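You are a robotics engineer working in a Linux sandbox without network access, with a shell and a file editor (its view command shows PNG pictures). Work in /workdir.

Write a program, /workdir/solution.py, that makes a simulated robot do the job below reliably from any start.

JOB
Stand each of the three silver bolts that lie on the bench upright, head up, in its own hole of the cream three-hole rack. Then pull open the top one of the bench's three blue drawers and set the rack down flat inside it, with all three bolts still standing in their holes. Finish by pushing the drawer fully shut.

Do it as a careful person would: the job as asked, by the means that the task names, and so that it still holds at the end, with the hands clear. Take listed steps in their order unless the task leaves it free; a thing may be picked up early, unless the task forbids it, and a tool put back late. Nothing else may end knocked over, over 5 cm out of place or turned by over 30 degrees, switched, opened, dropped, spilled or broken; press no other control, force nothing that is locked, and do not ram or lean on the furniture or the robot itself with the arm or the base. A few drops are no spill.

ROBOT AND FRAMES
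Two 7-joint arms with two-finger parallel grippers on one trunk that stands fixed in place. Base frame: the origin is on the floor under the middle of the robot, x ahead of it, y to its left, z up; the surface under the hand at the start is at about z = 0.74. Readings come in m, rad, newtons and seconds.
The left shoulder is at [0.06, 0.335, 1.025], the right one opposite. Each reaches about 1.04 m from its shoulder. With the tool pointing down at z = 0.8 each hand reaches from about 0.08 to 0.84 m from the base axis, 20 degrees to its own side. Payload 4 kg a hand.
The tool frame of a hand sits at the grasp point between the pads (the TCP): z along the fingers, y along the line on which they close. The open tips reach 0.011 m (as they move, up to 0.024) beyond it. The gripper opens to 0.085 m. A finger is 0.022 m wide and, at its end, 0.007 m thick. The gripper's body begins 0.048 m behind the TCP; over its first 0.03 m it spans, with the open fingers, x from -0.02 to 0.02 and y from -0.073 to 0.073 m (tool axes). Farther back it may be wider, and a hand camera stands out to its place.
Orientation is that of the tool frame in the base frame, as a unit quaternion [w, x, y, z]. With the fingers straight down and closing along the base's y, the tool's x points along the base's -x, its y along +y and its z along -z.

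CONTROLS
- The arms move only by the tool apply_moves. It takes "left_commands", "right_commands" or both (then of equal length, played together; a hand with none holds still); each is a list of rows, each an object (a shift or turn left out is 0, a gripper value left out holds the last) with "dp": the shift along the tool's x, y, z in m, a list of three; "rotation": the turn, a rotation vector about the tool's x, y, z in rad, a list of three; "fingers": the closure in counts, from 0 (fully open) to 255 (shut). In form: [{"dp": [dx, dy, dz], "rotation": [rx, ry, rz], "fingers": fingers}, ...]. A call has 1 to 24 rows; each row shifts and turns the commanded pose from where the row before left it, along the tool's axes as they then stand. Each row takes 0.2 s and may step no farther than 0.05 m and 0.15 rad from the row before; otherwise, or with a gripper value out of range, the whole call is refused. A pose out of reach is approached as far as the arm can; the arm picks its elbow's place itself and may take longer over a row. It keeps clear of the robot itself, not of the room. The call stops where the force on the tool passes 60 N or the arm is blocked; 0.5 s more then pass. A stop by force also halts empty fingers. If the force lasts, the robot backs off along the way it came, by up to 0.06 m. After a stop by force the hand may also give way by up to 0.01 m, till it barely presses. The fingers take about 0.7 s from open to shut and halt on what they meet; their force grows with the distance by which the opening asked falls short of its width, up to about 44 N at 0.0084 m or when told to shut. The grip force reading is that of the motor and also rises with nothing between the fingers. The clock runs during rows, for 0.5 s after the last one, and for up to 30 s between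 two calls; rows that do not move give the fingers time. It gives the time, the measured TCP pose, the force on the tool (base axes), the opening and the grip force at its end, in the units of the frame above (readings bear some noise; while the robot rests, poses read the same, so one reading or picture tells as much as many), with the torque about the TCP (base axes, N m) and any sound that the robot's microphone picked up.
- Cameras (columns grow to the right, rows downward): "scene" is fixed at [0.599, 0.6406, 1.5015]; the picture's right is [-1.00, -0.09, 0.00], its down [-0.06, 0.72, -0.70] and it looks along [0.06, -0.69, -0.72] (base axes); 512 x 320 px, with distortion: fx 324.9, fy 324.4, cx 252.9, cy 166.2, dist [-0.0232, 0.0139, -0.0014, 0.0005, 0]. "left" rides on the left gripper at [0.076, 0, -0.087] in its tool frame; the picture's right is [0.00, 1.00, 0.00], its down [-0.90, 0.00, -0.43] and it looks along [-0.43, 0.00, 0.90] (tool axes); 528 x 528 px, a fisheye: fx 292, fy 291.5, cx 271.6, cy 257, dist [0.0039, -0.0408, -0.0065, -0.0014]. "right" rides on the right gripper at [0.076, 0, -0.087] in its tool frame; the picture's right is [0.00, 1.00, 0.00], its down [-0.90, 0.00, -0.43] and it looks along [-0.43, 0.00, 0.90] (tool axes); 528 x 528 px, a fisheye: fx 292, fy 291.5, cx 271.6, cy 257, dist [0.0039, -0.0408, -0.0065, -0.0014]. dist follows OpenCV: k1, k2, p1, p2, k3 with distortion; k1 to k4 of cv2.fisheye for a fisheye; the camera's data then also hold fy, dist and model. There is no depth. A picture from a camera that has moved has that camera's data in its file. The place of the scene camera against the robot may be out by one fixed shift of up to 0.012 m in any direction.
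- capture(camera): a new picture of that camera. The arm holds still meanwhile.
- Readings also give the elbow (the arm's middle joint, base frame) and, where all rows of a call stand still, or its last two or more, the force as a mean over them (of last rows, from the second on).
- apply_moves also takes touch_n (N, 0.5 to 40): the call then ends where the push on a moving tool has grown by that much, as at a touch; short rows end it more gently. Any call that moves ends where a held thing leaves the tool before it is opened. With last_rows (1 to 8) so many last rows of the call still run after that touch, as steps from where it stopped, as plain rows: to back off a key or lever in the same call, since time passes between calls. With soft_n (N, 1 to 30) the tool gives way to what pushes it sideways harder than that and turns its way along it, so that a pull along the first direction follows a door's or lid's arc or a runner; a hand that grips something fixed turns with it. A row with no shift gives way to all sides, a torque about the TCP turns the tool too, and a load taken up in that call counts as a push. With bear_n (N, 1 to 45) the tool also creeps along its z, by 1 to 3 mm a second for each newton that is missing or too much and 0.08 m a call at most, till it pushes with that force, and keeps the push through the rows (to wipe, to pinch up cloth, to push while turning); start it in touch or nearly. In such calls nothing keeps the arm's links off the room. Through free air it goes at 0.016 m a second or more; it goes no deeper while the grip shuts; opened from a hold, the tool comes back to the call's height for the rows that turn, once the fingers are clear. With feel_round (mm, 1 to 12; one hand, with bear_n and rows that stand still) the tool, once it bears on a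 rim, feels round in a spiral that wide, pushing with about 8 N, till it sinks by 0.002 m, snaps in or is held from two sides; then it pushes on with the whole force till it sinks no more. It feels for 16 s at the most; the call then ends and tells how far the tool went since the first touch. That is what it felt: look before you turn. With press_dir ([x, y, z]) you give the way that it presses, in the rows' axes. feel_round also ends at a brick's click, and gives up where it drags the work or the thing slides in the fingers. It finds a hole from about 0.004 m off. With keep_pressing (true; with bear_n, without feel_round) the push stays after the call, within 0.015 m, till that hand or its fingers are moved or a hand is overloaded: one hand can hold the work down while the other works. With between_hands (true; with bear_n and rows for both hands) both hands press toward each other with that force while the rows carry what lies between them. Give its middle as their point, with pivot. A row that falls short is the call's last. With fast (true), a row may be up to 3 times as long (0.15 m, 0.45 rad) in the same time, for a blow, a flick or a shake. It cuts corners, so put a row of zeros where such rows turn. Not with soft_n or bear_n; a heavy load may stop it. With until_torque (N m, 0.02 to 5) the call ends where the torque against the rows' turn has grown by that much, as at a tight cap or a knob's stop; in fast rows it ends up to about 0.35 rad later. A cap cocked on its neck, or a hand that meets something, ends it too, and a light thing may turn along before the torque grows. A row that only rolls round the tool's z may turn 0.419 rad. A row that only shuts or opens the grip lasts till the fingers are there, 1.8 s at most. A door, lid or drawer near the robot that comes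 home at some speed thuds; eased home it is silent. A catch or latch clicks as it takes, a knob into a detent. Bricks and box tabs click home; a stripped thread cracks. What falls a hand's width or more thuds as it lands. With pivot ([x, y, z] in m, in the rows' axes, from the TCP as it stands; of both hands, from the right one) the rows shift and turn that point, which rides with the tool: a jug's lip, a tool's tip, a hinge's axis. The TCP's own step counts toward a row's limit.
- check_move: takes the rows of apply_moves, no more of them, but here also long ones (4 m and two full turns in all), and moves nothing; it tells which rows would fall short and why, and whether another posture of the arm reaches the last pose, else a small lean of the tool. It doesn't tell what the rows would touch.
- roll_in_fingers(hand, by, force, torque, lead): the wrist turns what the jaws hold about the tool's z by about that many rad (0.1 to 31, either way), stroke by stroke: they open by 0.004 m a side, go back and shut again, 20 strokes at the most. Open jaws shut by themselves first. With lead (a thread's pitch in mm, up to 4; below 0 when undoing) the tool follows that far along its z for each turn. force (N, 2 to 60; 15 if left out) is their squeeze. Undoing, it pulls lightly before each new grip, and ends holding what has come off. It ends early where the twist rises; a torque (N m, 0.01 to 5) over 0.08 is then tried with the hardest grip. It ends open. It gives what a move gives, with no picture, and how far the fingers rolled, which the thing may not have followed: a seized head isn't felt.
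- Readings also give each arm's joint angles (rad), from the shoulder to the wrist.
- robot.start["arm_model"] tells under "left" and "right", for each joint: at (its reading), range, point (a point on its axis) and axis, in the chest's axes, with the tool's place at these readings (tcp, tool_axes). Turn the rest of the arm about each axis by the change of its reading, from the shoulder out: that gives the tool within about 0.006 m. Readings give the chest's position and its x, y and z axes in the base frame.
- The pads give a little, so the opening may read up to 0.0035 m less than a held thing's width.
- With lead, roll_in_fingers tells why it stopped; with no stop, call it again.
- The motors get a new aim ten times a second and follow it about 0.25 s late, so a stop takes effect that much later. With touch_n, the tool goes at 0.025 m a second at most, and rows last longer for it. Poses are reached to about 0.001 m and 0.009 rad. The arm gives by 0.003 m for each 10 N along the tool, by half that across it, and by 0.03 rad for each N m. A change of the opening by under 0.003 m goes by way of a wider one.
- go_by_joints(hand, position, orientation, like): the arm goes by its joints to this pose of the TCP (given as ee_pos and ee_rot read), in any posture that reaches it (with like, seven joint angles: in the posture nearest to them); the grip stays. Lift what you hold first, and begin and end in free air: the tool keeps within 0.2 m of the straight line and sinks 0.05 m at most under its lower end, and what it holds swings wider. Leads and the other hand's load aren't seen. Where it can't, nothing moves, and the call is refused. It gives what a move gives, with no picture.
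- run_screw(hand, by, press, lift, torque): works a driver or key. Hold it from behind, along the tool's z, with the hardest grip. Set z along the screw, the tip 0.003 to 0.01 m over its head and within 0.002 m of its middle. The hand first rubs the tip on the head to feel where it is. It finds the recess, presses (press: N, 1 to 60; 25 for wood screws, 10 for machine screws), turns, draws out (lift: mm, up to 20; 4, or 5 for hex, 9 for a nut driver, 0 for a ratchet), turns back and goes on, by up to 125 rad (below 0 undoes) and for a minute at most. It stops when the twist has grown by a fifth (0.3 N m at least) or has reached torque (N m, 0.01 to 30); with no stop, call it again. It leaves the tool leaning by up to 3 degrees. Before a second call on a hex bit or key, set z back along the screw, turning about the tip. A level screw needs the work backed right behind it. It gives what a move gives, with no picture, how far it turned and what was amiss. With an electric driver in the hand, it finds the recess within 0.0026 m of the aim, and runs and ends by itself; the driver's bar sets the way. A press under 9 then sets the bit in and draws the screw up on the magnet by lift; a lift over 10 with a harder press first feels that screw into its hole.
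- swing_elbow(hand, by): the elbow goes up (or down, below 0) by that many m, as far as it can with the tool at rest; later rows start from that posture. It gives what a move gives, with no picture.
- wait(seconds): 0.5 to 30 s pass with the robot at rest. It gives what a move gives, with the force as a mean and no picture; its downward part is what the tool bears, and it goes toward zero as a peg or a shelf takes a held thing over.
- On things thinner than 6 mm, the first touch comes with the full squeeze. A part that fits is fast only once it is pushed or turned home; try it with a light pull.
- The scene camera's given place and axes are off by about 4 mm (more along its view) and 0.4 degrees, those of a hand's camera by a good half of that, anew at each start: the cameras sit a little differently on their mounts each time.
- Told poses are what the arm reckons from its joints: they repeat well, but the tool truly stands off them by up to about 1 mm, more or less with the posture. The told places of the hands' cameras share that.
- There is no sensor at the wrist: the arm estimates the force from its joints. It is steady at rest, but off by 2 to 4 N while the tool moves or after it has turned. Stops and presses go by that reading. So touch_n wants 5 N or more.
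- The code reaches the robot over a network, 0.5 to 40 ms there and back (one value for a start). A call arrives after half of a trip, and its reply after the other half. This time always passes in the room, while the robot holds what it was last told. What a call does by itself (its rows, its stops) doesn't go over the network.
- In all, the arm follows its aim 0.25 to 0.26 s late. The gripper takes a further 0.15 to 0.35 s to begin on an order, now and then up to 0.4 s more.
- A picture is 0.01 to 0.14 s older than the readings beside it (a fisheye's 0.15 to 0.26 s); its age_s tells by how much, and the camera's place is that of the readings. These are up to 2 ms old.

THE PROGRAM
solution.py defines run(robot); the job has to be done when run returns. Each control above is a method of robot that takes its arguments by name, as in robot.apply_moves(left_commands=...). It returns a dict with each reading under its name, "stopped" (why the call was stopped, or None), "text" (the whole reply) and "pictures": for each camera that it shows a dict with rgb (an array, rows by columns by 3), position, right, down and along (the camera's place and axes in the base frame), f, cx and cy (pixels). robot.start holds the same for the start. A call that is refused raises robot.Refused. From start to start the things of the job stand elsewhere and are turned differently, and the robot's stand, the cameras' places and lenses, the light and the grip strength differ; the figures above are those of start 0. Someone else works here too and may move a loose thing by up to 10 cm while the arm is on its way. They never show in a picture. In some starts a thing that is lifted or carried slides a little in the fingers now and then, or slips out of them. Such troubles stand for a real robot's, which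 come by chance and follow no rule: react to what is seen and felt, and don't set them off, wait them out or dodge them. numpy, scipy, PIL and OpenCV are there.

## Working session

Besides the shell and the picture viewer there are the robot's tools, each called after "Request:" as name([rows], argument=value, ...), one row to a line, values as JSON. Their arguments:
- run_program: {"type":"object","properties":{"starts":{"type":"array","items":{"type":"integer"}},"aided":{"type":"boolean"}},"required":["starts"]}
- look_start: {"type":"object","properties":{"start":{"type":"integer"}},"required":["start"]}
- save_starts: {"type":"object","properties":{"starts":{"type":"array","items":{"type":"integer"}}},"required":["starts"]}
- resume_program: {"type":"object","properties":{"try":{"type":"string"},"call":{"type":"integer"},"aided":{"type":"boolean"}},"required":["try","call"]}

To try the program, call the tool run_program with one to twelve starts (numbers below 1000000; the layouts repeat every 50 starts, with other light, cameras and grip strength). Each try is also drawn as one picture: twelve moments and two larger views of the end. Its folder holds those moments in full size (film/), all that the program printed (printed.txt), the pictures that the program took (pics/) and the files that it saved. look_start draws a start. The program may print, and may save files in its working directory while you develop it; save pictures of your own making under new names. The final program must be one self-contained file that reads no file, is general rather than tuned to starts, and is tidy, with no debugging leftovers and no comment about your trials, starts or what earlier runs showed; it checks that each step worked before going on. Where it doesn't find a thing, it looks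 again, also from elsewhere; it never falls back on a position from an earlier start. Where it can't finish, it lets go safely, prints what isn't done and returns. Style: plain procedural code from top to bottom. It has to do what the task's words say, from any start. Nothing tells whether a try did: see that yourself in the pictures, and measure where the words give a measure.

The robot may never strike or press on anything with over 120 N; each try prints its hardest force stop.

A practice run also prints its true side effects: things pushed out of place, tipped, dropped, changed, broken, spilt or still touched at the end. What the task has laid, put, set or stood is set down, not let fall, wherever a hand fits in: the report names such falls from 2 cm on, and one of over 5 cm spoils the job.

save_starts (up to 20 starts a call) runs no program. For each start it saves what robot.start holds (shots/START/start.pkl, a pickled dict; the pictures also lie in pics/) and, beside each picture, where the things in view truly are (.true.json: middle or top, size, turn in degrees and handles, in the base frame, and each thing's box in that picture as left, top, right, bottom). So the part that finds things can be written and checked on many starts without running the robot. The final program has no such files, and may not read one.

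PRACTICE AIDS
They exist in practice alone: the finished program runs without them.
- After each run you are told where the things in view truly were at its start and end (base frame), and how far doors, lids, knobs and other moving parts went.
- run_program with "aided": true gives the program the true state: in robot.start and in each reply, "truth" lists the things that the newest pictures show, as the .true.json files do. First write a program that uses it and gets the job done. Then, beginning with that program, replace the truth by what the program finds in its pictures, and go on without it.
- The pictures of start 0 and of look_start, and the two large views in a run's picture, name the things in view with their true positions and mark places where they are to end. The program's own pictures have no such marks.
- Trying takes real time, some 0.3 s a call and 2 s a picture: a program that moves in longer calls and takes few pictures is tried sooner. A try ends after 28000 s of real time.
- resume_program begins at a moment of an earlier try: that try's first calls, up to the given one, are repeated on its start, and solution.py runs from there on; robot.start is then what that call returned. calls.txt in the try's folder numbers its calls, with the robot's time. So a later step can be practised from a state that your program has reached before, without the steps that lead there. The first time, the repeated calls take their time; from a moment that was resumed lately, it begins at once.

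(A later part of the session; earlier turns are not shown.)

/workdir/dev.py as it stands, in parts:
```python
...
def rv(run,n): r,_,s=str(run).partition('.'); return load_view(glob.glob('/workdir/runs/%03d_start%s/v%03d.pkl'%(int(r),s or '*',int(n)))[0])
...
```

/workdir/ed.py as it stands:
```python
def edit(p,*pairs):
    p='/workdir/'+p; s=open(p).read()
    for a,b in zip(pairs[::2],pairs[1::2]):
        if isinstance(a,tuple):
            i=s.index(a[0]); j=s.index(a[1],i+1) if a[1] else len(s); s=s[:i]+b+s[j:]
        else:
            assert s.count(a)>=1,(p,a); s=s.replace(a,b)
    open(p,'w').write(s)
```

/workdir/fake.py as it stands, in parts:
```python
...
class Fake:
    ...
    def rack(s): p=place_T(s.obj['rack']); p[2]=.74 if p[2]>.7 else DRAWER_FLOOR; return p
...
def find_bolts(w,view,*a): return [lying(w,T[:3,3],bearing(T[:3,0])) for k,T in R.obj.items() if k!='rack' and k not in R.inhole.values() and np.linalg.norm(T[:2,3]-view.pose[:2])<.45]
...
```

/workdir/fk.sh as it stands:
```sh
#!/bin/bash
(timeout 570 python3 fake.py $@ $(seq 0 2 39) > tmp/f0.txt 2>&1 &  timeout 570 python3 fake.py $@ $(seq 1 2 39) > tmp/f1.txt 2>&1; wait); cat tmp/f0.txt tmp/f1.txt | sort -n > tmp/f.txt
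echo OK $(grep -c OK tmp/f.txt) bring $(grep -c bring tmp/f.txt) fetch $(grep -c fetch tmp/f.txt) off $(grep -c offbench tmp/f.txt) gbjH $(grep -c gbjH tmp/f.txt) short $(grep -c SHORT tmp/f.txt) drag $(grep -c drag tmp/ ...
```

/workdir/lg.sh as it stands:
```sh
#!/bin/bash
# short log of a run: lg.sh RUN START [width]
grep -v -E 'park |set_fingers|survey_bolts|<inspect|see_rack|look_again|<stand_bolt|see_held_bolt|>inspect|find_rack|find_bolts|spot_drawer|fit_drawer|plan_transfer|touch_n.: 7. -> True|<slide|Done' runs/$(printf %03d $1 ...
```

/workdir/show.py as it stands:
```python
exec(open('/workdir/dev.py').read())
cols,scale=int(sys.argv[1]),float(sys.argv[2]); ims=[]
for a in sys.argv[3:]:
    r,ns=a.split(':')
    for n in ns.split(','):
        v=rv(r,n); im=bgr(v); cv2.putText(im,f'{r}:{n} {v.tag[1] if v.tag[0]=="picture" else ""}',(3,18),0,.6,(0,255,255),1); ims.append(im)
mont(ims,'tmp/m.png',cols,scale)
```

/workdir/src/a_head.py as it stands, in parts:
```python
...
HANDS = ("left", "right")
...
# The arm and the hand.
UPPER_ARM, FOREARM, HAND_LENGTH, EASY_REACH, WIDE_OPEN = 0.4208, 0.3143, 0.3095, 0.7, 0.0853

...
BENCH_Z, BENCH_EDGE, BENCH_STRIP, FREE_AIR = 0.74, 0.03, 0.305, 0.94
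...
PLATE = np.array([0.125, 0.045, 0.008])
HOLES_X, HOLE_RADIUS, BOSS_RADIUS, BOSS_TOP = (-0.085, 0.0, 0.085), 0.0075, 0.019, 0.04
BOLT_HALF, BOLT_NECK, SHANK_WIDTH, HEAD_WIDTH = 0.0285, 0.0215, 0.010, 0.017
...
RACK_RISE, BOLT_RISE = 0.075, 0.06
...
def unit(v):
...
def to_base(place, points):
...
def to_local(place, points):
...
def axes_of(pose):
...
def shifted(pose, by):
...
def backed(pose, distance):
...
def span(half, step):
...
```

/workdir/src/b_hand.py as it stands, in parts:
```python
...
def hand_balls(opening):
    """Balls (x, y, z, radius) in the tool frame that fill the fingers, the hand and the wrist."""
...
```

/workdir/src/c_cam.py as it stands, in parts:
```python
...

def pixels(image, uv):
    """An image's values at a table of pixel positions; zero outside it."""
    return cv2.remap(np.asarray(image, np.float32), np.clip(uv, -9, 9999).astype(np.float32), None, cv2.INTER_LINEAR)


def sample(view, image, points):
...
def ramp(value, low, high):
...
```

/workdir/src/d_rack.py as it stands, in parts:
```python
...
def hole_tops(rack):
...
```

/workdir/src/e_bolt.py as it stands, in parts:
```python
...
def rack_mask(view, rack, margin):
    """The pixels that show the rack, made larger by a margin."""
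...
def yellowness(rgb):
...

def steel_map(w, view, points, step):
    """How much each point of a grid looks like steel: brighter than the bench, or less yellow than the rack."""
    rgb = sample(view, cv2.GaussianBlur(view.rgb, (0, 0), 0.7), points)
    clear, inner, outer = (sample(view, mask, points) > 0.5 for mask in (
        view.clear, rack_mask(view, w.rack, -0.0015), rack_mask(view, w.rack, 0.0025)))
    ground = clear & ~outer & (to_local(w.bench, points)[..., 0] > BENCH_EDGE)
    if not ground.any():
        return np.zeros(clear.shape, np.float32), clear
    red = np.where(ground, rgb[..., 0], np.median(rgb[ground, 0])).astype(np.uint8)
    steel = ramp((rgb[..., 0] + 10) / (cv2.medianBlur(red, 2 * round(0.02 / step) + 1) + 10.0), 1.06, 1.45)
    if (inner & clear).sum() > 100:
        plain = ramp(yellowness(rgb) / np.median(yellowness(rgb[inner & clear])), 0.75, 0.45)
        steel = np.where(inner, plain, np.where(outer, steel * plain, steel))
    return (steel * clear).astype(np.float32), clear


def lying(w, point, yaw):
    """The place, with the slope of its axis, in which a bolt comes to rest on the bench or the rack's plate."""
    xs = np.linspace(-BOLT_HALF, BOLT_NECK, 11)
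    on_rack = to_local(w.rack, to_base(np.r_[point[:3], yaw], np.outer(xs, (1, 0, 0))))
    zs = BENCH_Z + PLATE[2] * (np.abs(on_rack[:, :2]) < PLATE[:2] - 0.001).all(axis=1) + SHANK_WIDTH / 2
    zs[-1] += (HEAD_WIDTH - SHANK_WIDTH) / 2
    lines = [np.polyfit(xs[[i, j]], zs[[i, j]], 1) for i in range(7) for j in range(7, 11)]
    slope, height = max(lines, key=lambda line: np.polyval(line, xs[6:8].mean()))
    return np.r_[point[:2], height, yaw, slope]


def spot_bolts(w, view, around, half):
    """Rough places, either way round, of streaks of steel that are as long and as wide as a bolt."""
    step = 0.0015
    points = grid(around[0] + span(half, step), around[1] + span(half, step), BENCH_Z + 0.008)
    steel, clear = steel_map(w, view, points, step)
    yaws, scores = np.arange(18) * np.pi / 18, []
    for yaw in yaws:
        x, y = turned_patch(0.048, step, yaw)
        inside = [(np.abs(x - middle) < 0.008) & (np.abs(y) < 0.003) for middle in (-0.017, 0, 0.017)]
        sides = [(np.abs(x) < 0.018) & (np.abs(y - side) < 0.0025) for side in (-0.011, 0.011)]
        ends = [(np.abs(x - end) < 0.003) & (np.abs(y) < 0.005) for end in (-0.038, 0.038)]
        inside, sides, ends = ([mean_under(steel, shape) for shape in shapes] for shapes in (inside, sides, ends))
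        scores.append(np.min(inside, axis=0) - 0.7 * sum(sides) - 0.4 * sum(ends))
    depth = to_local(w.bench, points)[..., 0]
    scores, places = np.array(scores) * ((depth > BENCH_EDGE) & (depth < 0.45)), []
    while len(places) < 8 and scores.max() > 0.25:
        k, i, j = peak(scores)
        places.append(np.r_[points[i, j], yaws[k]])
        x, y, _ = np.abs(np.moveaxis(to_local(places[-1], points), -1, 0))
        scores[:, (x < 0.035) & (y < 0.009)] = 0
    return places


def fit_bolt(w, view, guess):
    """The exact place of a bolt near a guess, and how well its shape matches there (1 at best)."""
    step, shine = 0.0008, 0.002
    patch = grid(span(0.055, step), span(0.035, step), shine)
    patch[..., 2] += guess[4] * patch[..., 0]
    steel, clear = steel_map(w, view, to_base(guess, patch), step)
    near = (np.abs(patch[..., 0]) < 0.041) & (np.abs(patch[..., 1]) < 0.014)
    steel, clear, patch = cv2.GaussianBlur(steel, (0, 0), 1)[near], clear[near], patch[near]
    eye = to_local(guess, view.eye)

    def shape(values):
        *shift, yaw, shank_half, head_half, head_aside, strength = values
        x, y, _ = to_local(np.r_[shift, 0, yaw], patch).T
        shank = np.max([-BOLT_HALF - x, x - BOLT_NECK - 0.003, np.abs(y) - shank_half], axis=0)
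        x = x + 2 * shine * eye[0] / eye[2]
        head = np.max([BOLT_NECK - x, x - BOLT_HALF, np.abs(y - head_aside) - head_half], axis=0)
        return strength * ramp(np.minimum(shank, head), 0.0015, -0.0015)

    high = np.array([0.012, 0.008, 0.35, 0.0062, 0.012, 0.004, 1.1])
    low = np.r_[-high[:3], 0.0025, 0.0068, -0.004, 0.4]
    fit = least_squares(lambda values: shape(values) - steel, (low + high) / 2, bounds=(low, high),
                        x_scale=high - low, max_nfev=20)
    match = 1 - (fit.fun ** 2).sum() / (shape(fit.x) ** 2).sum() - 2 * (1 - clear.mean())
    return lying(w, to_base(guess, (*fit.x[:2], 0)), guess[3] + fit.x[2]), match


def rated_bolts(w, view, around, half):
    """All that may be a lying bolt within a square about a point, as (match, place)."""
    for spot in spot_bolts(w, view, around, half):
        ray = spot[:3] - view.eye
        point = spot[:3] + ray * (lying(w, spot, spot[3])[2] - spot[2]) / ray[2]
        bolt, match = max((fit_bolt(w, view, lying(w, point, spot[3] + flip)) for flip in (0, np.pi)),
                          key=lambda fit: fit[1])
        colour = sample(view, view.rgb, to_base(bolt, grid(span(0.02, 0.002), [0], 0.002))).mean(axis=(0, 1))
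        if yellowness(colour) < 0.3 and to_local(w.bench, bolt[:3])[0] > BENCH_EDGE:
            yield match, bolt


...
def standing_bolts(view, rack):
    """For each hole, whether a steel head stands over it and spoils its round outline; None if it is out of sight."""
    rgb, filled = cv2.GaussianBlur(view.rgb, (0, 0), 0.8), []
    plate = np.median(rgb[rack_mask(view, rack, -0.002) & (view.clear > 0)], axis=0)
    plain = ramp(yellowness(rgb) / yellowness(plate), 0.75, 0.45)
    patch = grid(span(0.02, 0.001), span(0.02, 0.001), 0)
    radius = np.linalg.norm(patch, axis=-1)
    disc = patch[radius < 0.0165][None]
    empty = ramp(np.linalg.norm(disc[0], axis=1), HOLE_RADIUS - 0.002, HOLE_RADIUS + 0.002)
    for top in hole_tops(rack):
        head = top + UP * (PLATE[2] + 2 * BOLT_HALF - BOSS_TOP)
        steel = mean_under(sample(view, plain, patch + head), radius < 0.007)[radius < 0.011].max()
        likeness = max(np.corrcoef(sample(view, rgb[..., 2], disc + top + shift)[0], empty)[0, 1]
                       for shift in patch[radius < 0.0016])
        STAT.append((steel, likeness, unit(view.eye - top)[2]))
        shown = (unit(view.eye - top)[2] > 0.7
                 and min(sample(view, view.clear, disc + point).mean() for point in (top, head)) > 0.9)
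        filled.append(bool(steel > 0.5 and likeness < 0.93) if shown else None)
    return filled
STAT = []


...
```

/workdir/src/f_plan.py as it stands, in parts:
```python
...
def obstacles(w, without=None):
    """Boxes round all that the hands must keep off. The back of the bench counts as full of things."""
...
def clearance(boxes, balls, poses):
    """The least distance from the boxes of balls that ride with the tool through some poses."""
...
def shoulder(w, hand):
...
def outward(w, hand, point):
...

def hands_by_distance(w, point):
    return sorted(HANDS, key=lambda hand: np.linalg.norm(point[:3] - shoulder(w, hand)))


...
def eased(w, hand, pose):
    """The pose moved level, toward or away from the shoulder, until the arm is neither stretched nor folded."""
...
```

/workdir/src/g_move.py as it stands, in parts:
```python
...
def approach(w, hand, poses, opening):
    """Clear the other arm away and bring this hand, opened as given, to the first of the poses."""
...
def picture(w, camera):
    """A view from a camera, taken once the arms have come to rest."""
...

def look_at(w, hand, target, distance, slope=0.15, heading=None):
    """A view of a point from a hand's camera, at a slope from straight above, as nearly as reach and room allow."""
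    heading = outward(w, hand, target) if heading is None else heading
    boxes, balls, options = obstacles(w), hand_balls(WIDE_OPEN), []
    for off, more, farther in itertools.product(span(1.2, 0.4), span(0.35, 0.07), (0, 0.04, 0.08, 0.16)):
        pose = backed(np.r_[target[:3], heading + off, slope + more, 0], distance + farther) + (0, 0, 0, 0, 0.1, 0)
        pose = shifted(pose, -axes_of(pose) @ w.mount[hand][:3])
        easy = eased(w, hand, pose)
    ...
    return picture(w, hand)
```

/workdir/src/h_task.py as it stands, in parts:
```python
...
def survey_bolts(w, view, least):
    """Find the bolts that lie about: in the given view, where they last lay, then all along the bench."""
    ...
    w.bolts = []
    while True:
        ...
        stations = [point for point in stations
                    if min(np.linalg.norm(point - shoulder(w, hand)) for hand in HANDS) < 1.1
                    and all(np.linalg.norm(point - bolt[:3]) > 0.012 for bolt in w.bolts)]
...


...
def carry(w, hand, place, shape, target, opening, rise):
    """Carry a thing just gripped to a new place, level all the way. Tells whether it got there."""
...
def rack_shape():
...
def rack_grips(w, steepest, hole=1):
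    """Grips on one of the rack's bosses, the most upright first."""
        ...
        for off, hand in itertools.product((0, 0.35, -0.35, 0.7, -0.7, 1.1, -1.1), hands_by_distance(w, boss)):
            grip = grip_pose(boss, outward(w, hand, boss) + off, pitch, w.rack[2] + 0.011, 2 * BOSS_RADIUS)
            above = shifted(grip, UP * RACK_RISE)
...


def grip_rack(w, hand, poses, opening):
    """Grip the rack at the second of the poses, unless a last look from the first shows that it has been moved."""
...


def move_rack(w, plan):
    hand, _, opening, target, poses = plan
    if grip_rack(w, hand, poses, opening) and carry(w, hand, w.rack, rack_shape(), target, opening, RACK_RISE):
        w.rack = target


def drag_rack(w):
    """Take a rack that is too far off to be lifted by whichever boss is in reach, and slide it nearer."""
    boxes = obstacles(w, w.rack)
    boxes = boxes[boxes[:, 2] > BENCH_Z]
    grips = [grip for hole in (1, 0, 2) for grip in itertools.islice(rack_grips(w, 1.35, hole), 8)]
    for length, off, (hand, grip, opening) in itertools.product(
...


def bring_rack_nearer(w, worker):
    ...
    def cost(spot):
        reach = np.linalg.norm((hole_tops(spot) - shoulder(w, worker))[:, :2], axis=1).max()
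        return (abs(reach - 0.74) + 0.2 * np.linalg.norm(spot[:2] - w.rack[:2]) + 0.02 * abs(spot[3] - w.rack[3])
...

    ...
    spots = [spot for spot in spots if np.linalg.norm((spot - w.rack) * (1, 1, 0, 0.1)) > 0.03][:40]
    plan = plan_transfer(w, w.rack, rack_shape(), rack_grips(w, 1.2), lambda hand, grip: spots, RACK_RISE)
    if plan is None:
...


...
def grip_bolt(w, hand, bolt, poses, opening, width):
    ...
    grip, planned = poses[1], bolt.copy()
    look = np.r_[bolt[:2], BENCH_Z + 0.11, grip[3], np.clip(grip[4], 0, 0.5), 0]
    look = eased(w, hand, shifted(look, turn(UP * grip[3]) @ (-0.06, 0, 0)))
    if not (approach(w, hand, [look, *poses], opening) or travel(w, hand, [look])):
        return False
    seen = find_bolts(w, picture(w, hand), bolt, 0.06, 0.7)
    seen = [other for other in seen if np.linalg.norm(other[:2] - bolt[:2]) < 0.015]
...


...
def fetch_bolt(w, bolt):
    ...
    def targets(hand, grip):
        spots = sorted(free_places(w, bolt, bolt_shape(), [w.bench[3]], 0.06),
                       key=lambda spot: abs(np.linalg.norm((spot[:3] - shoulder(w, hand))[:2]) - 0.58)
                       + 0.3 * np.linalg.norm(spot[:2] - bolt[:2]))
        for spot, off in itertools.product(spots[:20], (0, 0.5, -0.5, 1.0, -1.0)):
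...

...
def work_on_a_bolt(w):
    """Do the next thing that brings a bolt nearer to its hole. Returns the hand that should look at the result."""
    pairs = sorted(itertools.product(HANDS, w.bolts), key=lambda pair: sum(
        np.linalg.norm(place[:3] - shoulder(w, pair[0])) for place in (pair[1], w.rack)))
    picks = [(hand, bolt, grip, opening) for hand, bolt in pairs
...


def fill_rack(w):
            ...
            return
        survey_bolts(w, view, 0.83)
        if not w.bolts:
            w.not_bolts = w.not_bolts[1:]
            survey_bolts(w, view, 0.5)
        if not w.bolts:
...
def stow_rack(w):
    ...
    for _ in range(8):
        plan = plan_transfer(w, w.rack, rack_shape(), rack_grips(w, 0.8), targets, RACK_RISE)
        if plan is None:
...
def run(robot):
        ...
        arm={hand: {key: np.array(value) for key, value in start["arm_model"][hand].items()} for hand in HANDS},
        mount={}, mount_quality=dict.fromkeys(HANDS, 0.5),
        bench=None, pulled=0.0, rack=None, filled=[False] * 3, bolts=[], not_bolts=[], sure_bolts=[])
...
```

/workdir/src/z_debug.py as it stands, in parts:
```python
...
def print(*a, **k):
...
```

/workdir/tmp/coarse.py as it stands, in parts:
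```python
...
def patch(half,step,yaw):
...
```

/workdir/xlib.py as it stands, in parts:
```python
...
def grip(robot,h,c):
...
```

```bash
cd /workdir && cat fake.py; ls runs; nproc; ./lg.sh 11 11 170 | tail -70
```

```text
"""Kinematic stand-in robot for planner tests.  usage: fake.py [-v] [-rSEED] starts..."""
import os; os.environ['OMP_NUM_THREADS']=os.environ['OPENBLAS_NUM_THREADS']='1'
exec(open('/workdir/dev.py').read())
import functools, collections, traceback, warnings
warnings.filterwarnings('ignore')
V='-v' in sys.argv
SEED=next((int(a[2:]) for a in sys.argv if a.startswith('-r')),None)
class Refused(Exception): pass
def T_of(p,A): T=np.eye(4);T[:3,:3]=A;T[:3,3]=p;return T
def T_place(p): return T_of(p[:3],turn(UP*p[3]))
def place_T(T): return np.r_[T[:3,3],bearing(T[:3,0])]
class Fake:
    Refused=Refused
    def __init__(s,i):
        s.start=pickle.load(open(f'shots/{i}/start.pkl','rb'))
        rack,s.bench,bolts=start_truth(i)
        rng=np.random.default_rng(i+1000*(SEED or 0))
        def ok(b,others):
            l=to_local(rack,b[:3]); return max(abs(l[0])-.125,abs(l[1])-.045)>.04 and all(np.linalg.norm(b[:2]-o[:2])>.065 for o in others)
        if SEED is not None:
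            rack=np.r_[to_base(s.bench,(rng.uniform(.11,.235),rng.uniform(-.28,.17),.74)),rng.uniform(0,6.3)]; bolts=[]
        while len(bolts)<3:
            b=np.r_[to_base(s.bench,(rng.uniform(.05,.265),rng.uniform(-.47,.05),.747)),rng.uniform(0,6.3)]
            if ok(b,bolts) and np.linalg.norm(b[:2])<1.0: bolts.append(b)
        s.obj={'rack':T_place(rack),**{k:T_place(np.r_[b[:2],.747,b[3]]) for k,b in enumerate(bolts)}}
        s.w=SimpleNamespace(chest=np.array(s.start['chest position']),arm={h:{k:np.array(v) for k,v in s.start['arm_model'][h].items()} for h in HANDS})
        s.q={h:np.array(s.start[h+'_joint angles']) for h in HANDS}; s.op=dict.fromkeys(HANDS,.0852); s.held=dict.fromkeys(HANDS)
        s.clock=0; s.pulled=0; s.inhole={}; s.n=collections.Counter(); s.high=0
    def T(s,h): p,A,_,_=arm_at(s.w,h,s.q[h]); return T_of(p,A)
    def ik(s,h,T):
        q=s.q[h].copy(); L=s.w.arm[h]['range']
        for _ in range(12):
            p,A,P,D=arm_at(s.w,h,q); e=np.r_[T[:3,3]-p,np.cross(A.T,T[:3,:3].T).sum(0)/2]
            if abs(e).max()<1e-4: break
            J=np.c_[np.cross(D,p-P),D]; q=np.clip(q+J@np.linalg.solve(J.T@J+1e-4*np.eye(6),e),L[:,0],L[:,1])
        s.q[h]=q
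    def reply(s,stopped=None):
        r=dict(stopped=stopped,text='',clock=s.clock)
        for h in HANDS:
            T=s.T(h); r.update({h+'_ee_pos':T[:3,3],h+'_ee_rot':np.roll(Rotation.from_matrix(T[:3,:3]).as_quat(),1),h+'_opening':s.op[h],h+'_finger_force':40*(s.held[h] is not None),h+'_joint angles':s.q[h].tolist(),h+'_wrist_force':[0,0,0]})
        return r
    def wait(s,seconds): s.clock+=seconds; return s.reply()
    def capture(s,camera): s.n['pic']+=1; return dict(pictures={camera:None},text='')
    def go_by_joints(s,hand,position,orientation,like):
        s.n['gbj'+'H'*(s.held[hand] is not None)]+=1; s.clock+=9; s.q[hand]=np.array(like); s.ik(hand,T_of(position,Rotation.from_quat(np.roll(orientation,-1)).as_matrix())); s.follow(hand); return s.reply()
    def follow(s,h):
        if s.held[h] is None: return
        k,G=s.held[h]; T=s.T(h)@G
        if k=='handle':
            s.pulled=-to_local(s.bench,T[:3,3])[0]; return s.pulled<0
        s.obj[k]=T; l=to_local(s.bench,T[:3,3])
        if k!='rack': s.high=max(s.high,l[2]-.74); s.n['offbench']+=int(l[0]<.03)
        return l[2]<(.747 if k!='rack' else .74 if l[0]>.03 else DRAWER_FLOOR)
    def apply_moves(s,touch_n=None,**k):
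        (h,rows),=[(a[:-9],b) for a,b in k.items() if a.endswith('_commands')]; s.clock+=.5; s.n['calls']+=1
        assert 1<=len(rows)<=24
        T=s.T(h)
        for r in rows:
            s.clock+=.2; assert np.linalg.norm(r.get('dp',0))<=.05 and np.linalg.norm(r.get('rotation',0))<=.15
            T=T@T_of(r.get('dp',0),turn(r.get('rotation',[0,0,0]))); s.ik(h,T)
            if s.follow(h) and touch_n: return s.reply('touch')
            if 'fingers' in r:
                s.clock+=.7; s.op[h]=.0853*(1-r['fingers']/255)
                if r['fingers']==255:
                    c={**{k:v for k,v in s.obj.items() if k not in s.inhole.values()},'handle':T_place(np.r_[to_base(s.bench,(-s.pulled,0,HANDLE_Z)),0])}
                    k=min(c,key=lambda k:np.linalg.norm(c[k][:3,3]-T[:3,3]))
                    if np.linalg.norm(c[k][:3,3]-T[:3,3])<.06:
                        s.held[h]=(k,np.linalg.inv(s.T(h))@c[k]); s.op[h]={'handle':.0115,'rack':.037}.get(k,.0097 if abs(c[k][:3,0]@T[:3,1])<.7 else .057)
                elif s.held[h]:
                    k=s.held[h][0]; s.held[h]=None
                    if k=='rack': s.obj[k]=T_place(s.rack())
                    if isinstance(k,int) and s.obj[k][2,0]<.9: s.obj[k][2,3]=.747
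                    if isinstance(k,int) and s.obj[k][2,0]>.9:
                        d=np.linalg.norm((hole_tops(s.rack())-s.obj[k][:3,3])[:,:2],axis=1); assert d.min()<.004,d; s.inhole[d.argmin()]=k
        return s.reply()
    def rack(s): p=place_T(s.obj['rack']); p[2]=.74 if p[2]>.7 else DRAWER_FLOOR; return p
def make_view(w,camera,picture): w.mount[camera]=np.r_[.076,0,-.087,0,0,0]; return SimpleNamespace(eye=None,camera=camera,pose=hand_pose(w,camera) if camera in HANDS else None)
def mounted(v,m): return v
def calibrate(w,v): pass
def find_rack(*a): return R.rack()
def fit_rack(*a): return R.rack(),1
def spot_drawer(*a): return R.bench.copy()
def fit_drawer(*a): return np.r_[to_base(R.bench,(-max(R.pulled,0),0,0)),R.bench[3]]
def find_bolts(w,view,*a): return [lying(w,T[:3,3],bearing(T[:3,0])) for k,T in R.obj.items() if k!='rack' and k not in R.inhole.values() and np.linalg.norm(T[:2,3]-view.pose[:2])<.45]
def standing_bolts(v,r): return [k in R.inhole for k in range(3)]
def see_held_bolt(v,held): return held
if os.path.exists('fake_extra.py'): exec(open('fake_extra.py').read())
def _f(x):
    if isinstance(x, np.ndarray): return '[' + ' '.join('%.3g' % round(v, 3) for v in x.ravel()[:7]) + ']' if x.size <= 7 else '<%s>' % (x.shape,)
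    if isinstance(x, (list, tuple)): return '(' + ' '.join(_f(v) for v in (x if len(x) <= 4 else [*x[:1], '..%d..' % len(x), *x[-2:]])) + ')'
    if isinstance(x, SimpleNamespace) or callable(x) or hasattr(x, '__next__'): return ''
    return '%.3g'%x if isinstance(x,float) else str(x)
def _log(n):
    f=globals()[n]
    def g(*a,**k):
        if V and n not in('move','change_posture'): print('%.0f >'%R.clock,n,*map(_f,a))
        t=time.process_time(); r=f(*a,**k)
        if n!='move': R.n[n[:9]]+=1
        elif not r and not k: R.n['SHORT']+=1
        if V and (n!='move' or (not r and not k)): print('%.0f <'%R.clock,n,*(map(_f,a) if n in('move','change_posture') else ()),_f(r),'cpu %.1f'%(time.process_time()-t))
        return r
    globals()[n]=g
for n in 'drag_rack move change_posture stand_bolt fetch_bolt bring_rack_nearer move_rack slide_drawer'.split(): _log(n)
import io,contextlib
if __name__=='__main__':
  for i in [int(a) for a in sys.argv[1:] if a.isdigit()]:
    R=Fake(i); t=time.process_time(); o=io.StringIO()
    try:
        with contextlib.redirect_stdout(sys.stdout if V else o): run(R)
    except Exception as e: traceback.print_exc() if V else print(i,'EXC',repr(e)[:100],[(f.name,f.lineno) for f in traceback.extract_tb(e.__traceback__)][-3:])
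    good=len(R.inhole)==3 and R.rack()[2]<.7 and R.pulled<.003
    print(i,'OK ' if good else 'BAD','t%.0f cpu%.0f hi%.2f'%(R.clock,time.process_time()-t,R.high),' '.join(f'{k}={v}' for k,v in sorted(R.n.items()) if v and (k,v) not in(('stand_bol',3),('slide_dra',2),('move_rack',1)) and k not in('calls','pic','change_po')),[l[9:50] for l in o.getvalue().split('\n') if 'Stopped' in l] or '',flush=True)
003_start4
004_start4
005_start4
006_start4
007_start4
008_start7
009_start7
010_start11
010_start28
010_start3
010_start34
011_start0
011_start1
011_start11
011_start13
011_start2
011_start28
011_start34
011_start5
2
 DRAWERERR v5 [-1.029 -6.032] 0.1 0.0
 RACKERR v6 True [0.790 -0.395] 0.4 0 [0.678, -0.682, 0.76]
 18.7 standing_bolts v6 -> (False False False) 
 29.5 >stand_bolt right [0.176 -0.583 0.747 5.402 0.07] [0.182 -0.590 0.767 5.402 -0.19 0] 0.032
 RACKERR v10 True [0.599 -0.146] 0.4 0 [0.678, -0.682, 0.76]
 41.2 standing_bolts v10 -> (False False False) 
 97.0 >stand_bolt right [0.223 -0.685 0.747 4.574 0.07] [0.222 -0.694 0.767 4.574 -0.19 0] 0.032
 BOLTERR v19 [ 0.1 1. -2. ] 0.4 close
 112.0 take right [0.221 -0.694 0.767 4.564 -0.19 0] 0.01 -> True 
 HELD v20 true [-5.198 -0.509 20.18] 29 est [-4.778 22.21] 29.3
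 RACKERR v20 True [0.513 0.007] 0.3 0 [0.678, -0.682, 0.76]
 124.1 move right ([0.743 -0.696 0.799 -0.697 1.31 0]) 0.002 {'touch_n': 6} -> True at [0.743 -0.695 0.798 -0.681 1.303 -0.011] F [1.1, -0.8, 0.6] [None]
 RACKERR v21 True [0.794 -0.235] 0.3 0 [0.678, -0.682, 0.76]
 132.7 standing_bolts v21 -> (True False False) 
 BOLTERR v25 [-46.4 0.5 -22. ] -127.9 
 156.2 >stand_bolt right [0.421 -0.570 0.747 1.153 0.07] [0.424 -0.562 0.767 1.153 -0.19 0] 0.032
 BOLTERR v26 [ 0.3 -1.8 -2. ] 0.2 close
 171.8 take right [0.424 -0.562 0.767 1.157 -0.19 0] 0.01 -> True 
 HELD v27 true [-5.876 -0.473 20.38] 30 est [-4.702 21.95] 29.5
 RACKERR v27 True [0.403 -0.078] 0.5 0 [0.678, -0.682, 0.76]
 184.0 move right ([0.661 -0.672 0.799 -0.517 1.316 0]) 0.002 {'touch_n': 6} -> True at [0.661 -0.671 0.799 -0.519 1.321 -0.001] F [-2.3, 1.0, 0.9] [None]
 RACKERR v28 True [0.732 -0.426] 0.4 0 [0.678, -0.682, 0.76]
 191.9 standing_bolts v28 -> (True True False) 
 BOLTERR v28 [ 28.4 35.4 -22. ] 1.8 
 BOLTERR v28 [ 30.4 17.5 -22. ] 139.6 
 BOLTERR v28 [ 11.2 32.3 -22. ] -36.0 
 BOLTERR v28 [-117.3 -230.6 -30. ] -159.7 
 239.0 >stand_bolt right [0.485 -0.849 0.747 3.113 0.07] [0.476 -0.849 0.767 3.113 -0.19 0] 0.032
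 RACKERR v37 True [0.760 -0.202] 0.5 0 [0.678, -0.682, 0.76]
 259.1 standing_bolts v37 -> (True True False) 
 290.2 >stand_bolt right [0.176 -0.583 0.747 5.406 0.07] [0.182 -0.590 0.767 5.406 -0.19 0] 0.032
 RACKERR v45 True [0.809 -0.397] 0.3 0 [0.678, -0.682, 0.76]
 302.7 standing_bolts v45 -> (True True False) 
 BOLTERR v45 [ 32. 35.1 -22. ] 2.7 
 BOLTERR v45 [ 31.8 18.3 -22. ] 136.9 
 BOLTERR v45 [-117.4 -230.1 -30. ] -159.2 
 BOLTERR v45 [-122.6 -216.8 -30. ] -162.3 
 BOLTERR v45 [ 9.9 33. -22. ] -37.1 
 353.3 >fetch_bolt [0.722 -0.658 0.755 5.949 0.07]
 363.6 <fetch_bolt -> True 
 RACKERR v54 True [1.339 0.2] 0.4 0 [0.678, -0.682, 0.76]
 368.8 standing_bolts v54 -> (True True False) 
Stopped: debug cap. Not done: stand the bolts in the rack; open the top drawer; set the rack in the drawer; shut the drawer.
real 525 cpu 114
```

```bash
cd /workdir && python3 show.py 2 1 11.11:9,44,28,45
```

```text
(no output)
```

View /workdir/tmp/m.png

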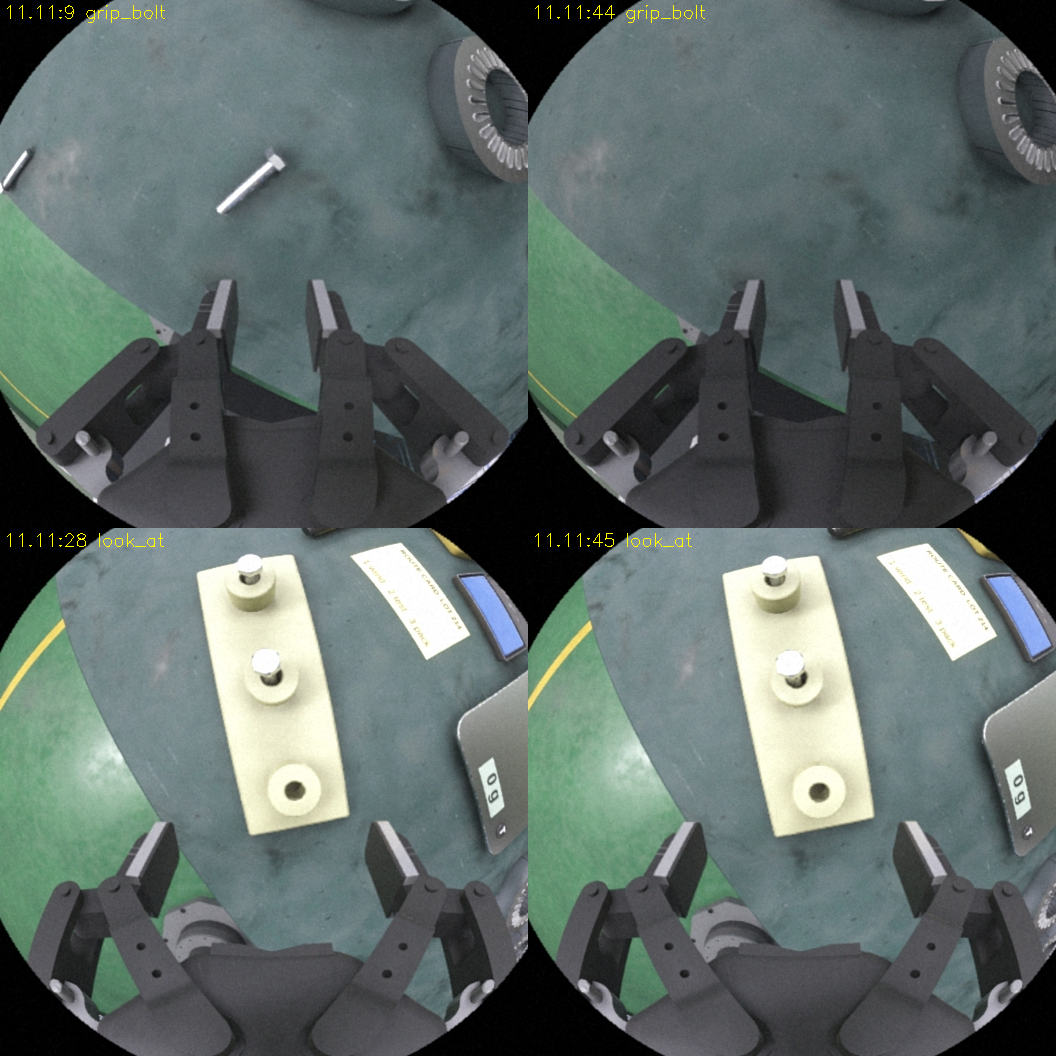

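```bash
cd /workdir && grep -h -m2 -A2 '>carry' runs/011_start34/log.txt runs/011_start2/log.txt | cut -c1-330 | head -12; for s in 0 1 13 28; do grep -A4 '>carry' runs/011_start$s/log.txt | tail -5 | cut -c1-250 | head -3; done
cat > tmp/t9.py <<'E'
exec(open('/workdir/dev.py').read())
v=rv('11.11',28)
for p in [(300,200),(290,190),(310,150),(250,220),(240,120),(265,135),(280,250),(330,270),(262,148),(272,145)]:
    c=v.rgb[p[1]-1:p[1]+2,p[0]-1:p[0]+2].mean((0,1)); print(p,c.round(),yellowness(c).round(3))
E
python3 tmp/t9.py
```

```text
 153.2  >carry  right [0.7561 -0.1771 0.747 1.44 0.07] <(5, 4)> [0.6359 -0.268 0.747 0.1073 0.07] 0.024 0.06
 159.9   move  right ([0.6356 -0.2678 0.7616 0.1064 0 -0]) 0.004 {'touch_n': 7} -> False  at [0.6356 -0.2681 0.7657 0.104 0.0002 0.004] F [-0.4, -0.8, 2.3] q [0.02, 0.94, -0.16, 1.33, 0.17, 0.88, -0.12] ["stopped in row 7 (right hand): the force on the tool changed by as much as was asked; the commanded pose now lies on the row'
 161.0   set_fingers  right 0.024 -> 0.0245 
--
 241.4   >carry  left [0.9808 0.0016 0.74 1.366] <(68, 4)> [0.7824 -0.1552 0.74 0.9654] 0.054 0.075
 243.0    move  left ([0.9701 0.005 0.8037 -0.3524 0.9106 0.0116]) 0.015 -> False  at [0.964 0.0084 0.774 -0.3488 0.8818 0.0091] F [-0.6, 0.4, 0.3] q [0.47, 1.51, 0.78, 0.39, -1.05, 0.48, 0.33] ['stops so far: 1', 'stopped in row 3 (left hand): the arm was blocked; the commanded pose is now the measured one', 'stopped in row 3 (
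 244.7    move  left ([0.9701 0.005 0.7697 -0.3524 0.9106 0.0116]) 0.004 {'touch_n': 7} -> True  at [0.9712 0.0051 0.7737 -0.358 0.9206 0.0116] F [0.8, 1.6, 1.8] q [0.45, 1.53, 0.76, 0.37, -1.06, 0.44, 0.35] ['stops so far: 1', None]
 217.2  >carry  right [0.8861 -0.1017 0.74 1.048] <(68, 4)> [0.6514 0.0667 0.567 0.7825] 0.054 0.075
 226.6   move  right ([0.6452 0.0669 0.6012 0.0076 0.5194 0.0043]) 0.004 {'touch_n': 7} -> False  at [0.6452 0.0676 0.6091 0.0077 0.5239 0.0021] F [0.0, 1.0, -4.0] q [0.87, 1.31, 0.24, 1.24, 0.55, 0.28, -1.34] ["stopped in row 5 (right hand): the for
 227.8   move  right ([0.6452 0.0669 0.6012 0.0076 0.5194 0.0043]) 0.004 {'touch_n': 10} -> False  at [0.6448 0.0665 0.6093 0.0061 0.52 0.0004] F [-0.9, -1.0, -1.1] q [0.86, 1.31, 0.24, 1.24, 0.55, 0.28, -1.34] ["stopped in row 2 (right hand): the fo
 227.0  >carry  left [0.6671 0.6435 0.74 0.9247] <(68, 4)> [0.4611 0.5674 0.567 1.522] 0.054 0.075
 235.1   move  left ([0.4611 0.567 0.5974 1.078 -0.0034 0.0029]) 0.004 {'touch_n': 7} -> False  at [0.4621 0.5673 0.6014 1.079 -0.0007 0.0027] F [-0.3, 1.6, -2.7] q [-0.48, 1.11, 0.08, 1.74, -0.22, 0.3, -0.35] ["stopped in row 7 (left hand): the forc
 236.2   set_fingers  left 0.054 -> 0.054 
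 246.6  >carry  right [0.9096 -0.0806 0.74 0.8639] <(68, 4)> [0.7451 0.0912 0.567 0.791] 0.054 0.075
 256.4   move  right ([0.737 0.0894 0.5991 0.2162 0.6522 -0.0024]) 0.004 {'touch_n': 7} -> False  at [0.7381 0.0903 0.6033 0.2189 0.6554 -0.0024] F [-1.6, 0.0, -1.0] q [0.81, 1.44, 0.37, 1.01, 0.08, 0.15, -0.73] ["stopped in row 6 (right hand): the f
 257.5   set_fingers  right 0.054 -> 0.0536 
 347.4  >carry  left [0.6122 0.3574 0.74 0.6781] <(68, 4)> [0.5463 0.0399 0.567 -0.7783] 0.054 0.075
 356.2   move  left ([0.547 0.0408 0.5972 -1.398 0.0002 0.006]) 0.004 {'touch_n': 7} -> False  at [0.5472 0.0411 0.6012 -1.398 -0.0054 0.0033] F [-0.9, 1.0, -2.4] q [0.42, 1.23, -0.22, 1.34, 0.38, 0.61, 0.59] ["stopped in row 6 (left hand): the force
 357.3   set_fingers  left 0.054 -> 0.0543 
(300, 200) [248. 247. 219.] 0.108
(290, 190) [233. 231. 202.] 0.121
(310, 150) [232. 230. 202.] 0.117
(250, 220) [247. 248. 217.] 0.112
(240, 120) [244. 243. 217.] 0.101
(265, 135) [253. 253. 253.] -0.002
(280, 250) [254. 253. 231.] 0.083
(330, 270) [220. 218. 185.] 0.143
(262, 148) [134. 133. 111.] 0.149
(272, 145) [200. 200. 175.] 0.112
```

```bash
cd /workdir && cat > tmp/e.py <<'E'
from ed import edit
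edit('src/e_bolt.py',
('def steel_map','def lying'),'''def steel_map(w, view, points, step):
    """How much each point of a grid looks like steel: brighter than the bench, or less yellow than the rack.

    Also gives how far each point can be trusted: not if it is hidden, and half if the floor is behind it.
    """
    rgb = sample(view, cv2.GaussianBlur(view.rgb, (0, 0), 0.7), points)
    clear, inner, outer = (sample(view, mask, points) > 0.5 for mask in (
        view.clear, rack_mask(view, w.rack, -0.0015), rack_mask(view, w.rack, 0.0025)))
    on_bench = clear & (to_local(w.bench, seen_at(view, points, BENCH_Z))[..., 0] > BENCH_EDGE + 0.004)
    ground = on_bench & ~outer
    if not ground.any():
        return np.zeros(clear.shape, np.float32), clear / 2
    red = np.where(ground, rgb[..., 0], np.median(rgb[ground, 0])).astype(np.uint8)
    steel = ramp((rgb[..., 0] + 10) / (cv2.medianBlur(red, 2 * round(0.02 / step) + 1) + 10.0), 1.06, 1.45)
    if (inner & clear).sum() > 100:
        plain = ramp(yellowness(rgb) / np.median(yellowness(rgb[inner & clear])), 0.55, 0.3)
        steel = np.where(inner, plain, np.where(outer, steel * plain, steel))
    return (steel * on_bench).astype(np.float32), clear / 2 + on_bench / 2


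''',
'steel, clear = steel_map(w, view, points, step)','steel, _ = steel_map(w, view, points, step)',
'steel, clear = steel_map(w, view, to_base(guess, patch), step)','steel, trust = steel_map(w, view, to_base(guess, patch), step)',
'steel, clear, patch = cv2.GaussianBlur(steel, (0, 0), 1)[near], clear[near], patch[near]','steel, trust, patch = cv2.GaussianBlur(steel, (0, 0), 1)[near], trust[near], patch[near]',
'lambda values: shape(values) - steel, (low + high) / 2, bounds=(low, high),','lambda values: (shape(values) - steel) * trust, (low + high) / 2, bounds=(low, high),',
'- 2 * (1 - clear.mean())','- 2 * (trust == 0).mean()',
'''        ray = spot[:3] - view.eye
        point = spot[:3] + ray * (lying(w, spot, spot[3])[2] - spot[2]) / ray[2]
''','''        point = seen_at(view, spot[:3], lying(w, spot, spot[3])[2])
''',
"        STAT.append((steel, likeness, unit(view.eye - top)[2]))\n","","STAT = []\n","")
edit('src/c_cam.py','def pixels(image, uv):','''def seen_at(view, points, height):
    """Where a view's lines of sight through points cross a level plane."""
    rays = points - view.eye
    return view.eye + rays * (height - view.eye[2]) / rays[..., 2:]


def pixels(image, uv):''')
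edit('src/g_move.py',('def look_at',None),'''def viewpoint(w, hand, target, distance, slope, heading):
    """The pose in which a hand's camera sees a point at a slope from straight above, as reach and room allow."""
    boxes, balls, options = obstacles(w), hand_balls(WIDE_OPEN), []
    for off, more, farther in itertools.product(span(1.2, 0.4), span(0.42, 0.07), (0, 0.04, 0.08, 0.16)):
        pose = backed(np.r_[target[:3], heading + off, slope + more, 0], distance + farther) + (0, 0, 0, 0, 0.1, 0)
        pose = shifted(pose, -axes_of(pose) @ w.mount[hand][:3])
        easy = eased(w, hand, pose)
        cost = (0.15 + abs(slope)) * abs(off) + abs(more) + 3 * farther + 10 * np.linalg.norm(easy - pose)
        options.append((cost + 100 * (clearance(boxes, balls, [easy]) < 0.025), easy))
    return min(options, key=lambda option: option[0])[1]


def look_at(w, hand, target, distance, slope=0.15, heading=None):
    """A view of a point from a hand's camera, with the fingers opened out of the way."""
    heading = outward(w, hand, target) if heading is None else heading
    approach(w, hand, [viewpoint(w, hand, target, distance, slope, heading)], WIDE_OPEN)
    return picture(w, hand)
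''')
E
python3 tmp/e.py 2>&1 || PYTHONPATH=. python3 tmp/e.py; time python3 tmp/t7.py '011*' '010*'
```

```text
135 flips 0 bad 20 fp [0.75 0.79 0.8  0.93 0.93 0.93 0.95 0.96]
match [0.87 0.93 0.96 0.98] close [0.96 0.97 0.98]
0 [-1.46  0.14] 0.76 close max 1.9
1 [ 0.75 -0.45] 1.24 close max 1.9
2 [-0.07  0.08] 0.42 close max 0.8
real	2m31.118s
user	4m52.359s
sys	0m4.246s
```

View /workdir/tmp/m.png

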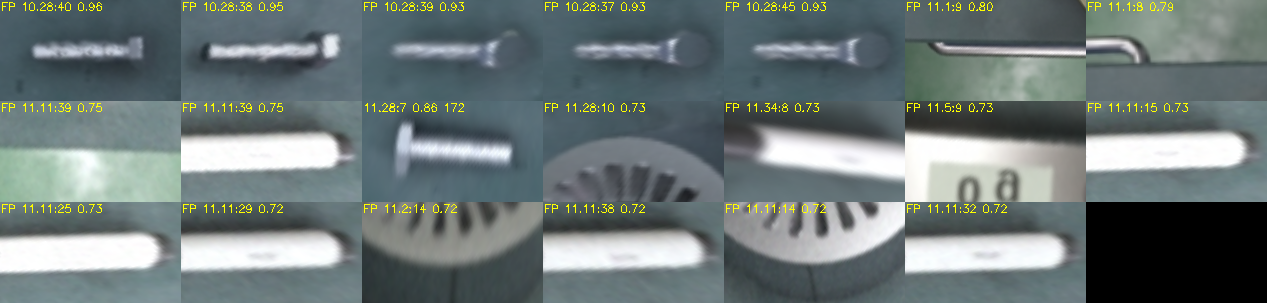

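```bash
cd /workdir && cat > tmp/e.py <<'E'
from ed import edit
edit('src/a_head.py','UPPER_ARM, FOREARM, HAND_LENGTH, EASY_REACH, WIDE_OPEN = 0.4208, 0.3143, 0.3095, 0.7, 0.0853',
'''UPPER_ARM, FOREARM, HAND_LENGTH, WIDE_OPEN = 0.4208, 0.3143, 0.3095, 0.0853
EASY_REACH, LIFT_REACH = 0.7, 0.85''',
'HOLES_X, HOLE_RADIUS, BOSS_RADIUS, BOSS_TOP = (-0.085, 0.0, 0.085), 0.0075, 0.019, 0.04','HOLES_X, HOLE_RADIUS, BOSS_RADIUS, BOSS_WIDTH, BOSS_TOP = (-0.085, 0.0, 0.085), 0.0075, 0.019, 0.04, 0.04')
edit('src/f_plan.py','def hands_by_distance(w, point):\n    return sorted(HANDS, key=lambda hand: np.linalg.norm(point[:3] - shoulder(w, hand)))','''def stretch(w, hand, point):
    """The level distance of a point from a shoulder."""
    return np.linalg.norm(point[:2] - shoulder(w, hand)[:2])


def hands_by_distance(w, point):
    return sorted(HANDS, key=lambda hand: stretch(w, hand, point))''')
edit('src/h_task.py',
'2 * BOSS_RADIUS','BOSS_WIDTH',
('    look = np.r_[bolt[:2], BENCH_Z + 0.11','    if not (approach(w, hand, [look'),'    look = viewpoint(w, hand, bolt, 0.19, max(grip[4], 0) - 0.1, grip[3])\n',
'find_bolts(w, picture(w, hand), bolt, 0.06, 0.7)','find_bolts(w, picture(w, hand), bolt, 0.06, 0.78)',
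'survey_bolts(w, view, 0.83)','survey_bolts(w, view, 0.85)','survey_bolts(w, view, 0.5)','survey_bolts(w, view, 0.65)',
'min(np.linalg.norm(point - shoulder(w, hand)) for hand in HANDS) < 1.1','min(stretch(w, hand, point) for hand in HANDS) < 1.06',
'reach = np.linalg.norm((hole_tops(spot) - shoulder(w, worker))[:, :2], axis=1).max()','reach = max(stretch(w, worker, top) for top in hole_tops(spot))',
'''abs(np.linalg.norm((spot[:3] - shoulder(w, hand))[:2]) - 0.58)
                       + 0.3 * np.linalg.norm(spot[:2] - bolt[:2]))''','''abs(stretch(w, hand, spot) - 0.58) + 0.3 * np.linalg.norm(spot[:2] - bolt[:2]))''',
'''    pairs = sorted(itertools.product(HANDS, w.bolts), key=lambda pair: sum(
        np.linalg.norm(place[:3] - shoulder(w, pair[0])) for place in (pair[1], w.rack)))''',
'''    pairs = sorted(itertools.product(HANDS, w.bolts), key=lambda pair: stretch(w, *pair) + stretch(w, pair[0], w.rack))''',
'def grip_rack(','''def lifting_grips(w, steepest):
    return (choice for choice in rack_grips(w, steepest) if stretch(w, choice[0], w.rack) < w.lift_reach)


def grip_rack(''',
'rack_shape(), rack_grips(w, 1.2)','rack_shape(), lifting_grips(w, 1.0)','rack_shape(), rack_grips(w, 0.8)','rack_shape(), lifting_grips(w, 0.8)',
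('def move_rack','def drag_rack'),'''def move_rack(w, plan):
    """Lift the rack to its new place. If the arm fails to, it is not asked to lift so far out again."""
    hand, _, opening, target, poses = plan
    if grip_rack(w, hand, poses, opening):
        if carry(w, hand, w.rack, rack_shape(), target, opening, RACK_RISE):
            w.rack = target
        else:
            w.lift_reach = max(stretch(w, hand, w.rack) - 0.03, 0.76)


''',
'mount={}, mount_quality=dict.fromkeys(HANDS, 0.5),','mount={}, mount_quality=dict.fromkeys(HANDS, 0.5), lift_reach=LIFT_REACH,')
edit('fake.py',"'rack':.037","'rack':.0395")
E
PYTHONPATH=. python3 tmp/e.py; time ./fk.sh; grep -E 'bring|drag' tmp/f.txt
```

```text
OK 38 bring 21 fetch 10 off 7 gbjH 0 short 0 drag 21
5 BAD t219 cpu6 hi0.09 bring_rac=8 drag_rack=8 slide_dra=1 ['the rack could not be carried to the draw']
31 BAD t325 cpu7 hi0.09 bring_rac=8 drag_rack=8 slide_dra=1 ['the rack could not be carried to the draw']
0 OK  t210 cpu4 hi0.09 bring_rac=1 drag_rack=1 gbj=3 
2 OK  t210 cpu5 hi0.09 bring_rac=2 drag_rack=2 
5 BAD t219 cpu6 hi0.09 bring_rac=8 drag_rack=8 slide_dra=1 ['the rack could not be carried to the draw']
6 OK  t201 cpu4 hi0.09 bring_rac=1 drag_rack=1 gbj=2 
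7 OK  t194 cpu4 hi0.09 bring_rac=1 drag_rack=1 
8 OK  t250 cpu5 hi0.09 bring_rac=2 drag_rack=2 fetch_bol=1 
9 OK  t224 cpu4 hi0.10 bring_rac=1 drag_rack=1 gbj=1 
12 OK  t182 cpu4 hi0.09 bring_rac=1 drag_rack=1 
13 OK  t228 cpu4 hi0.09 bring_rac=1 drag_rack=1 fetch_bol=1 gbj=1 
14 OK  t204 cpu4 hi0.09 bring_rac=2 drag_rack=2 
16 OK  t199 cpu3 hi0.09 bring_rac=1 drag_rack=1 gbj=1 
19 OK  t211 cpu4 hi0.09 bring_rac=1 drag_rack=1 fetch_bol=1 gbj=1 
22 OK  t208 cpu3 hi0.09 bring_rac=1 drag_rack=1 gbj=1 offbench=3 
25 OK  t193 cpu4 hi0.09 bring_rac=1 drag_rack=1 gbj=1 
27 OK  t167 cpu3 hi0.09 bring_rac=1 drag_rack=1 
29 OK  t211 cpu4 hi0.09 bring_rac=1 drag_rack=1 gbj=2 
31 BAD t325 cpu7 hi0.09 bring_rac=8 drag_rack=8 slide_dra=1 ['the rack could not be carried to the draw']
33 OK  t213 cpu4 hi0.09 bring_rac=1 drag_rack=1 fetch_bol=1 offbench=3 
34 OK  t262 cpu5 hi0.10 bring_rac=2 drag_rack=2 fetch_bol=1 gbj=1 offbench=5 
35 OK  t239 cpu4 hi0.09 bring_rac=1 drag_rack=1 fetch_bol=2 gbj=2 
37 OK  t222 cpu4 hi0.09 bring_rac=2 drag_rack=2 gbj=1 offbench=17 
real	1m25.149s
user	2m46.679s
sys	0m0.486s
```

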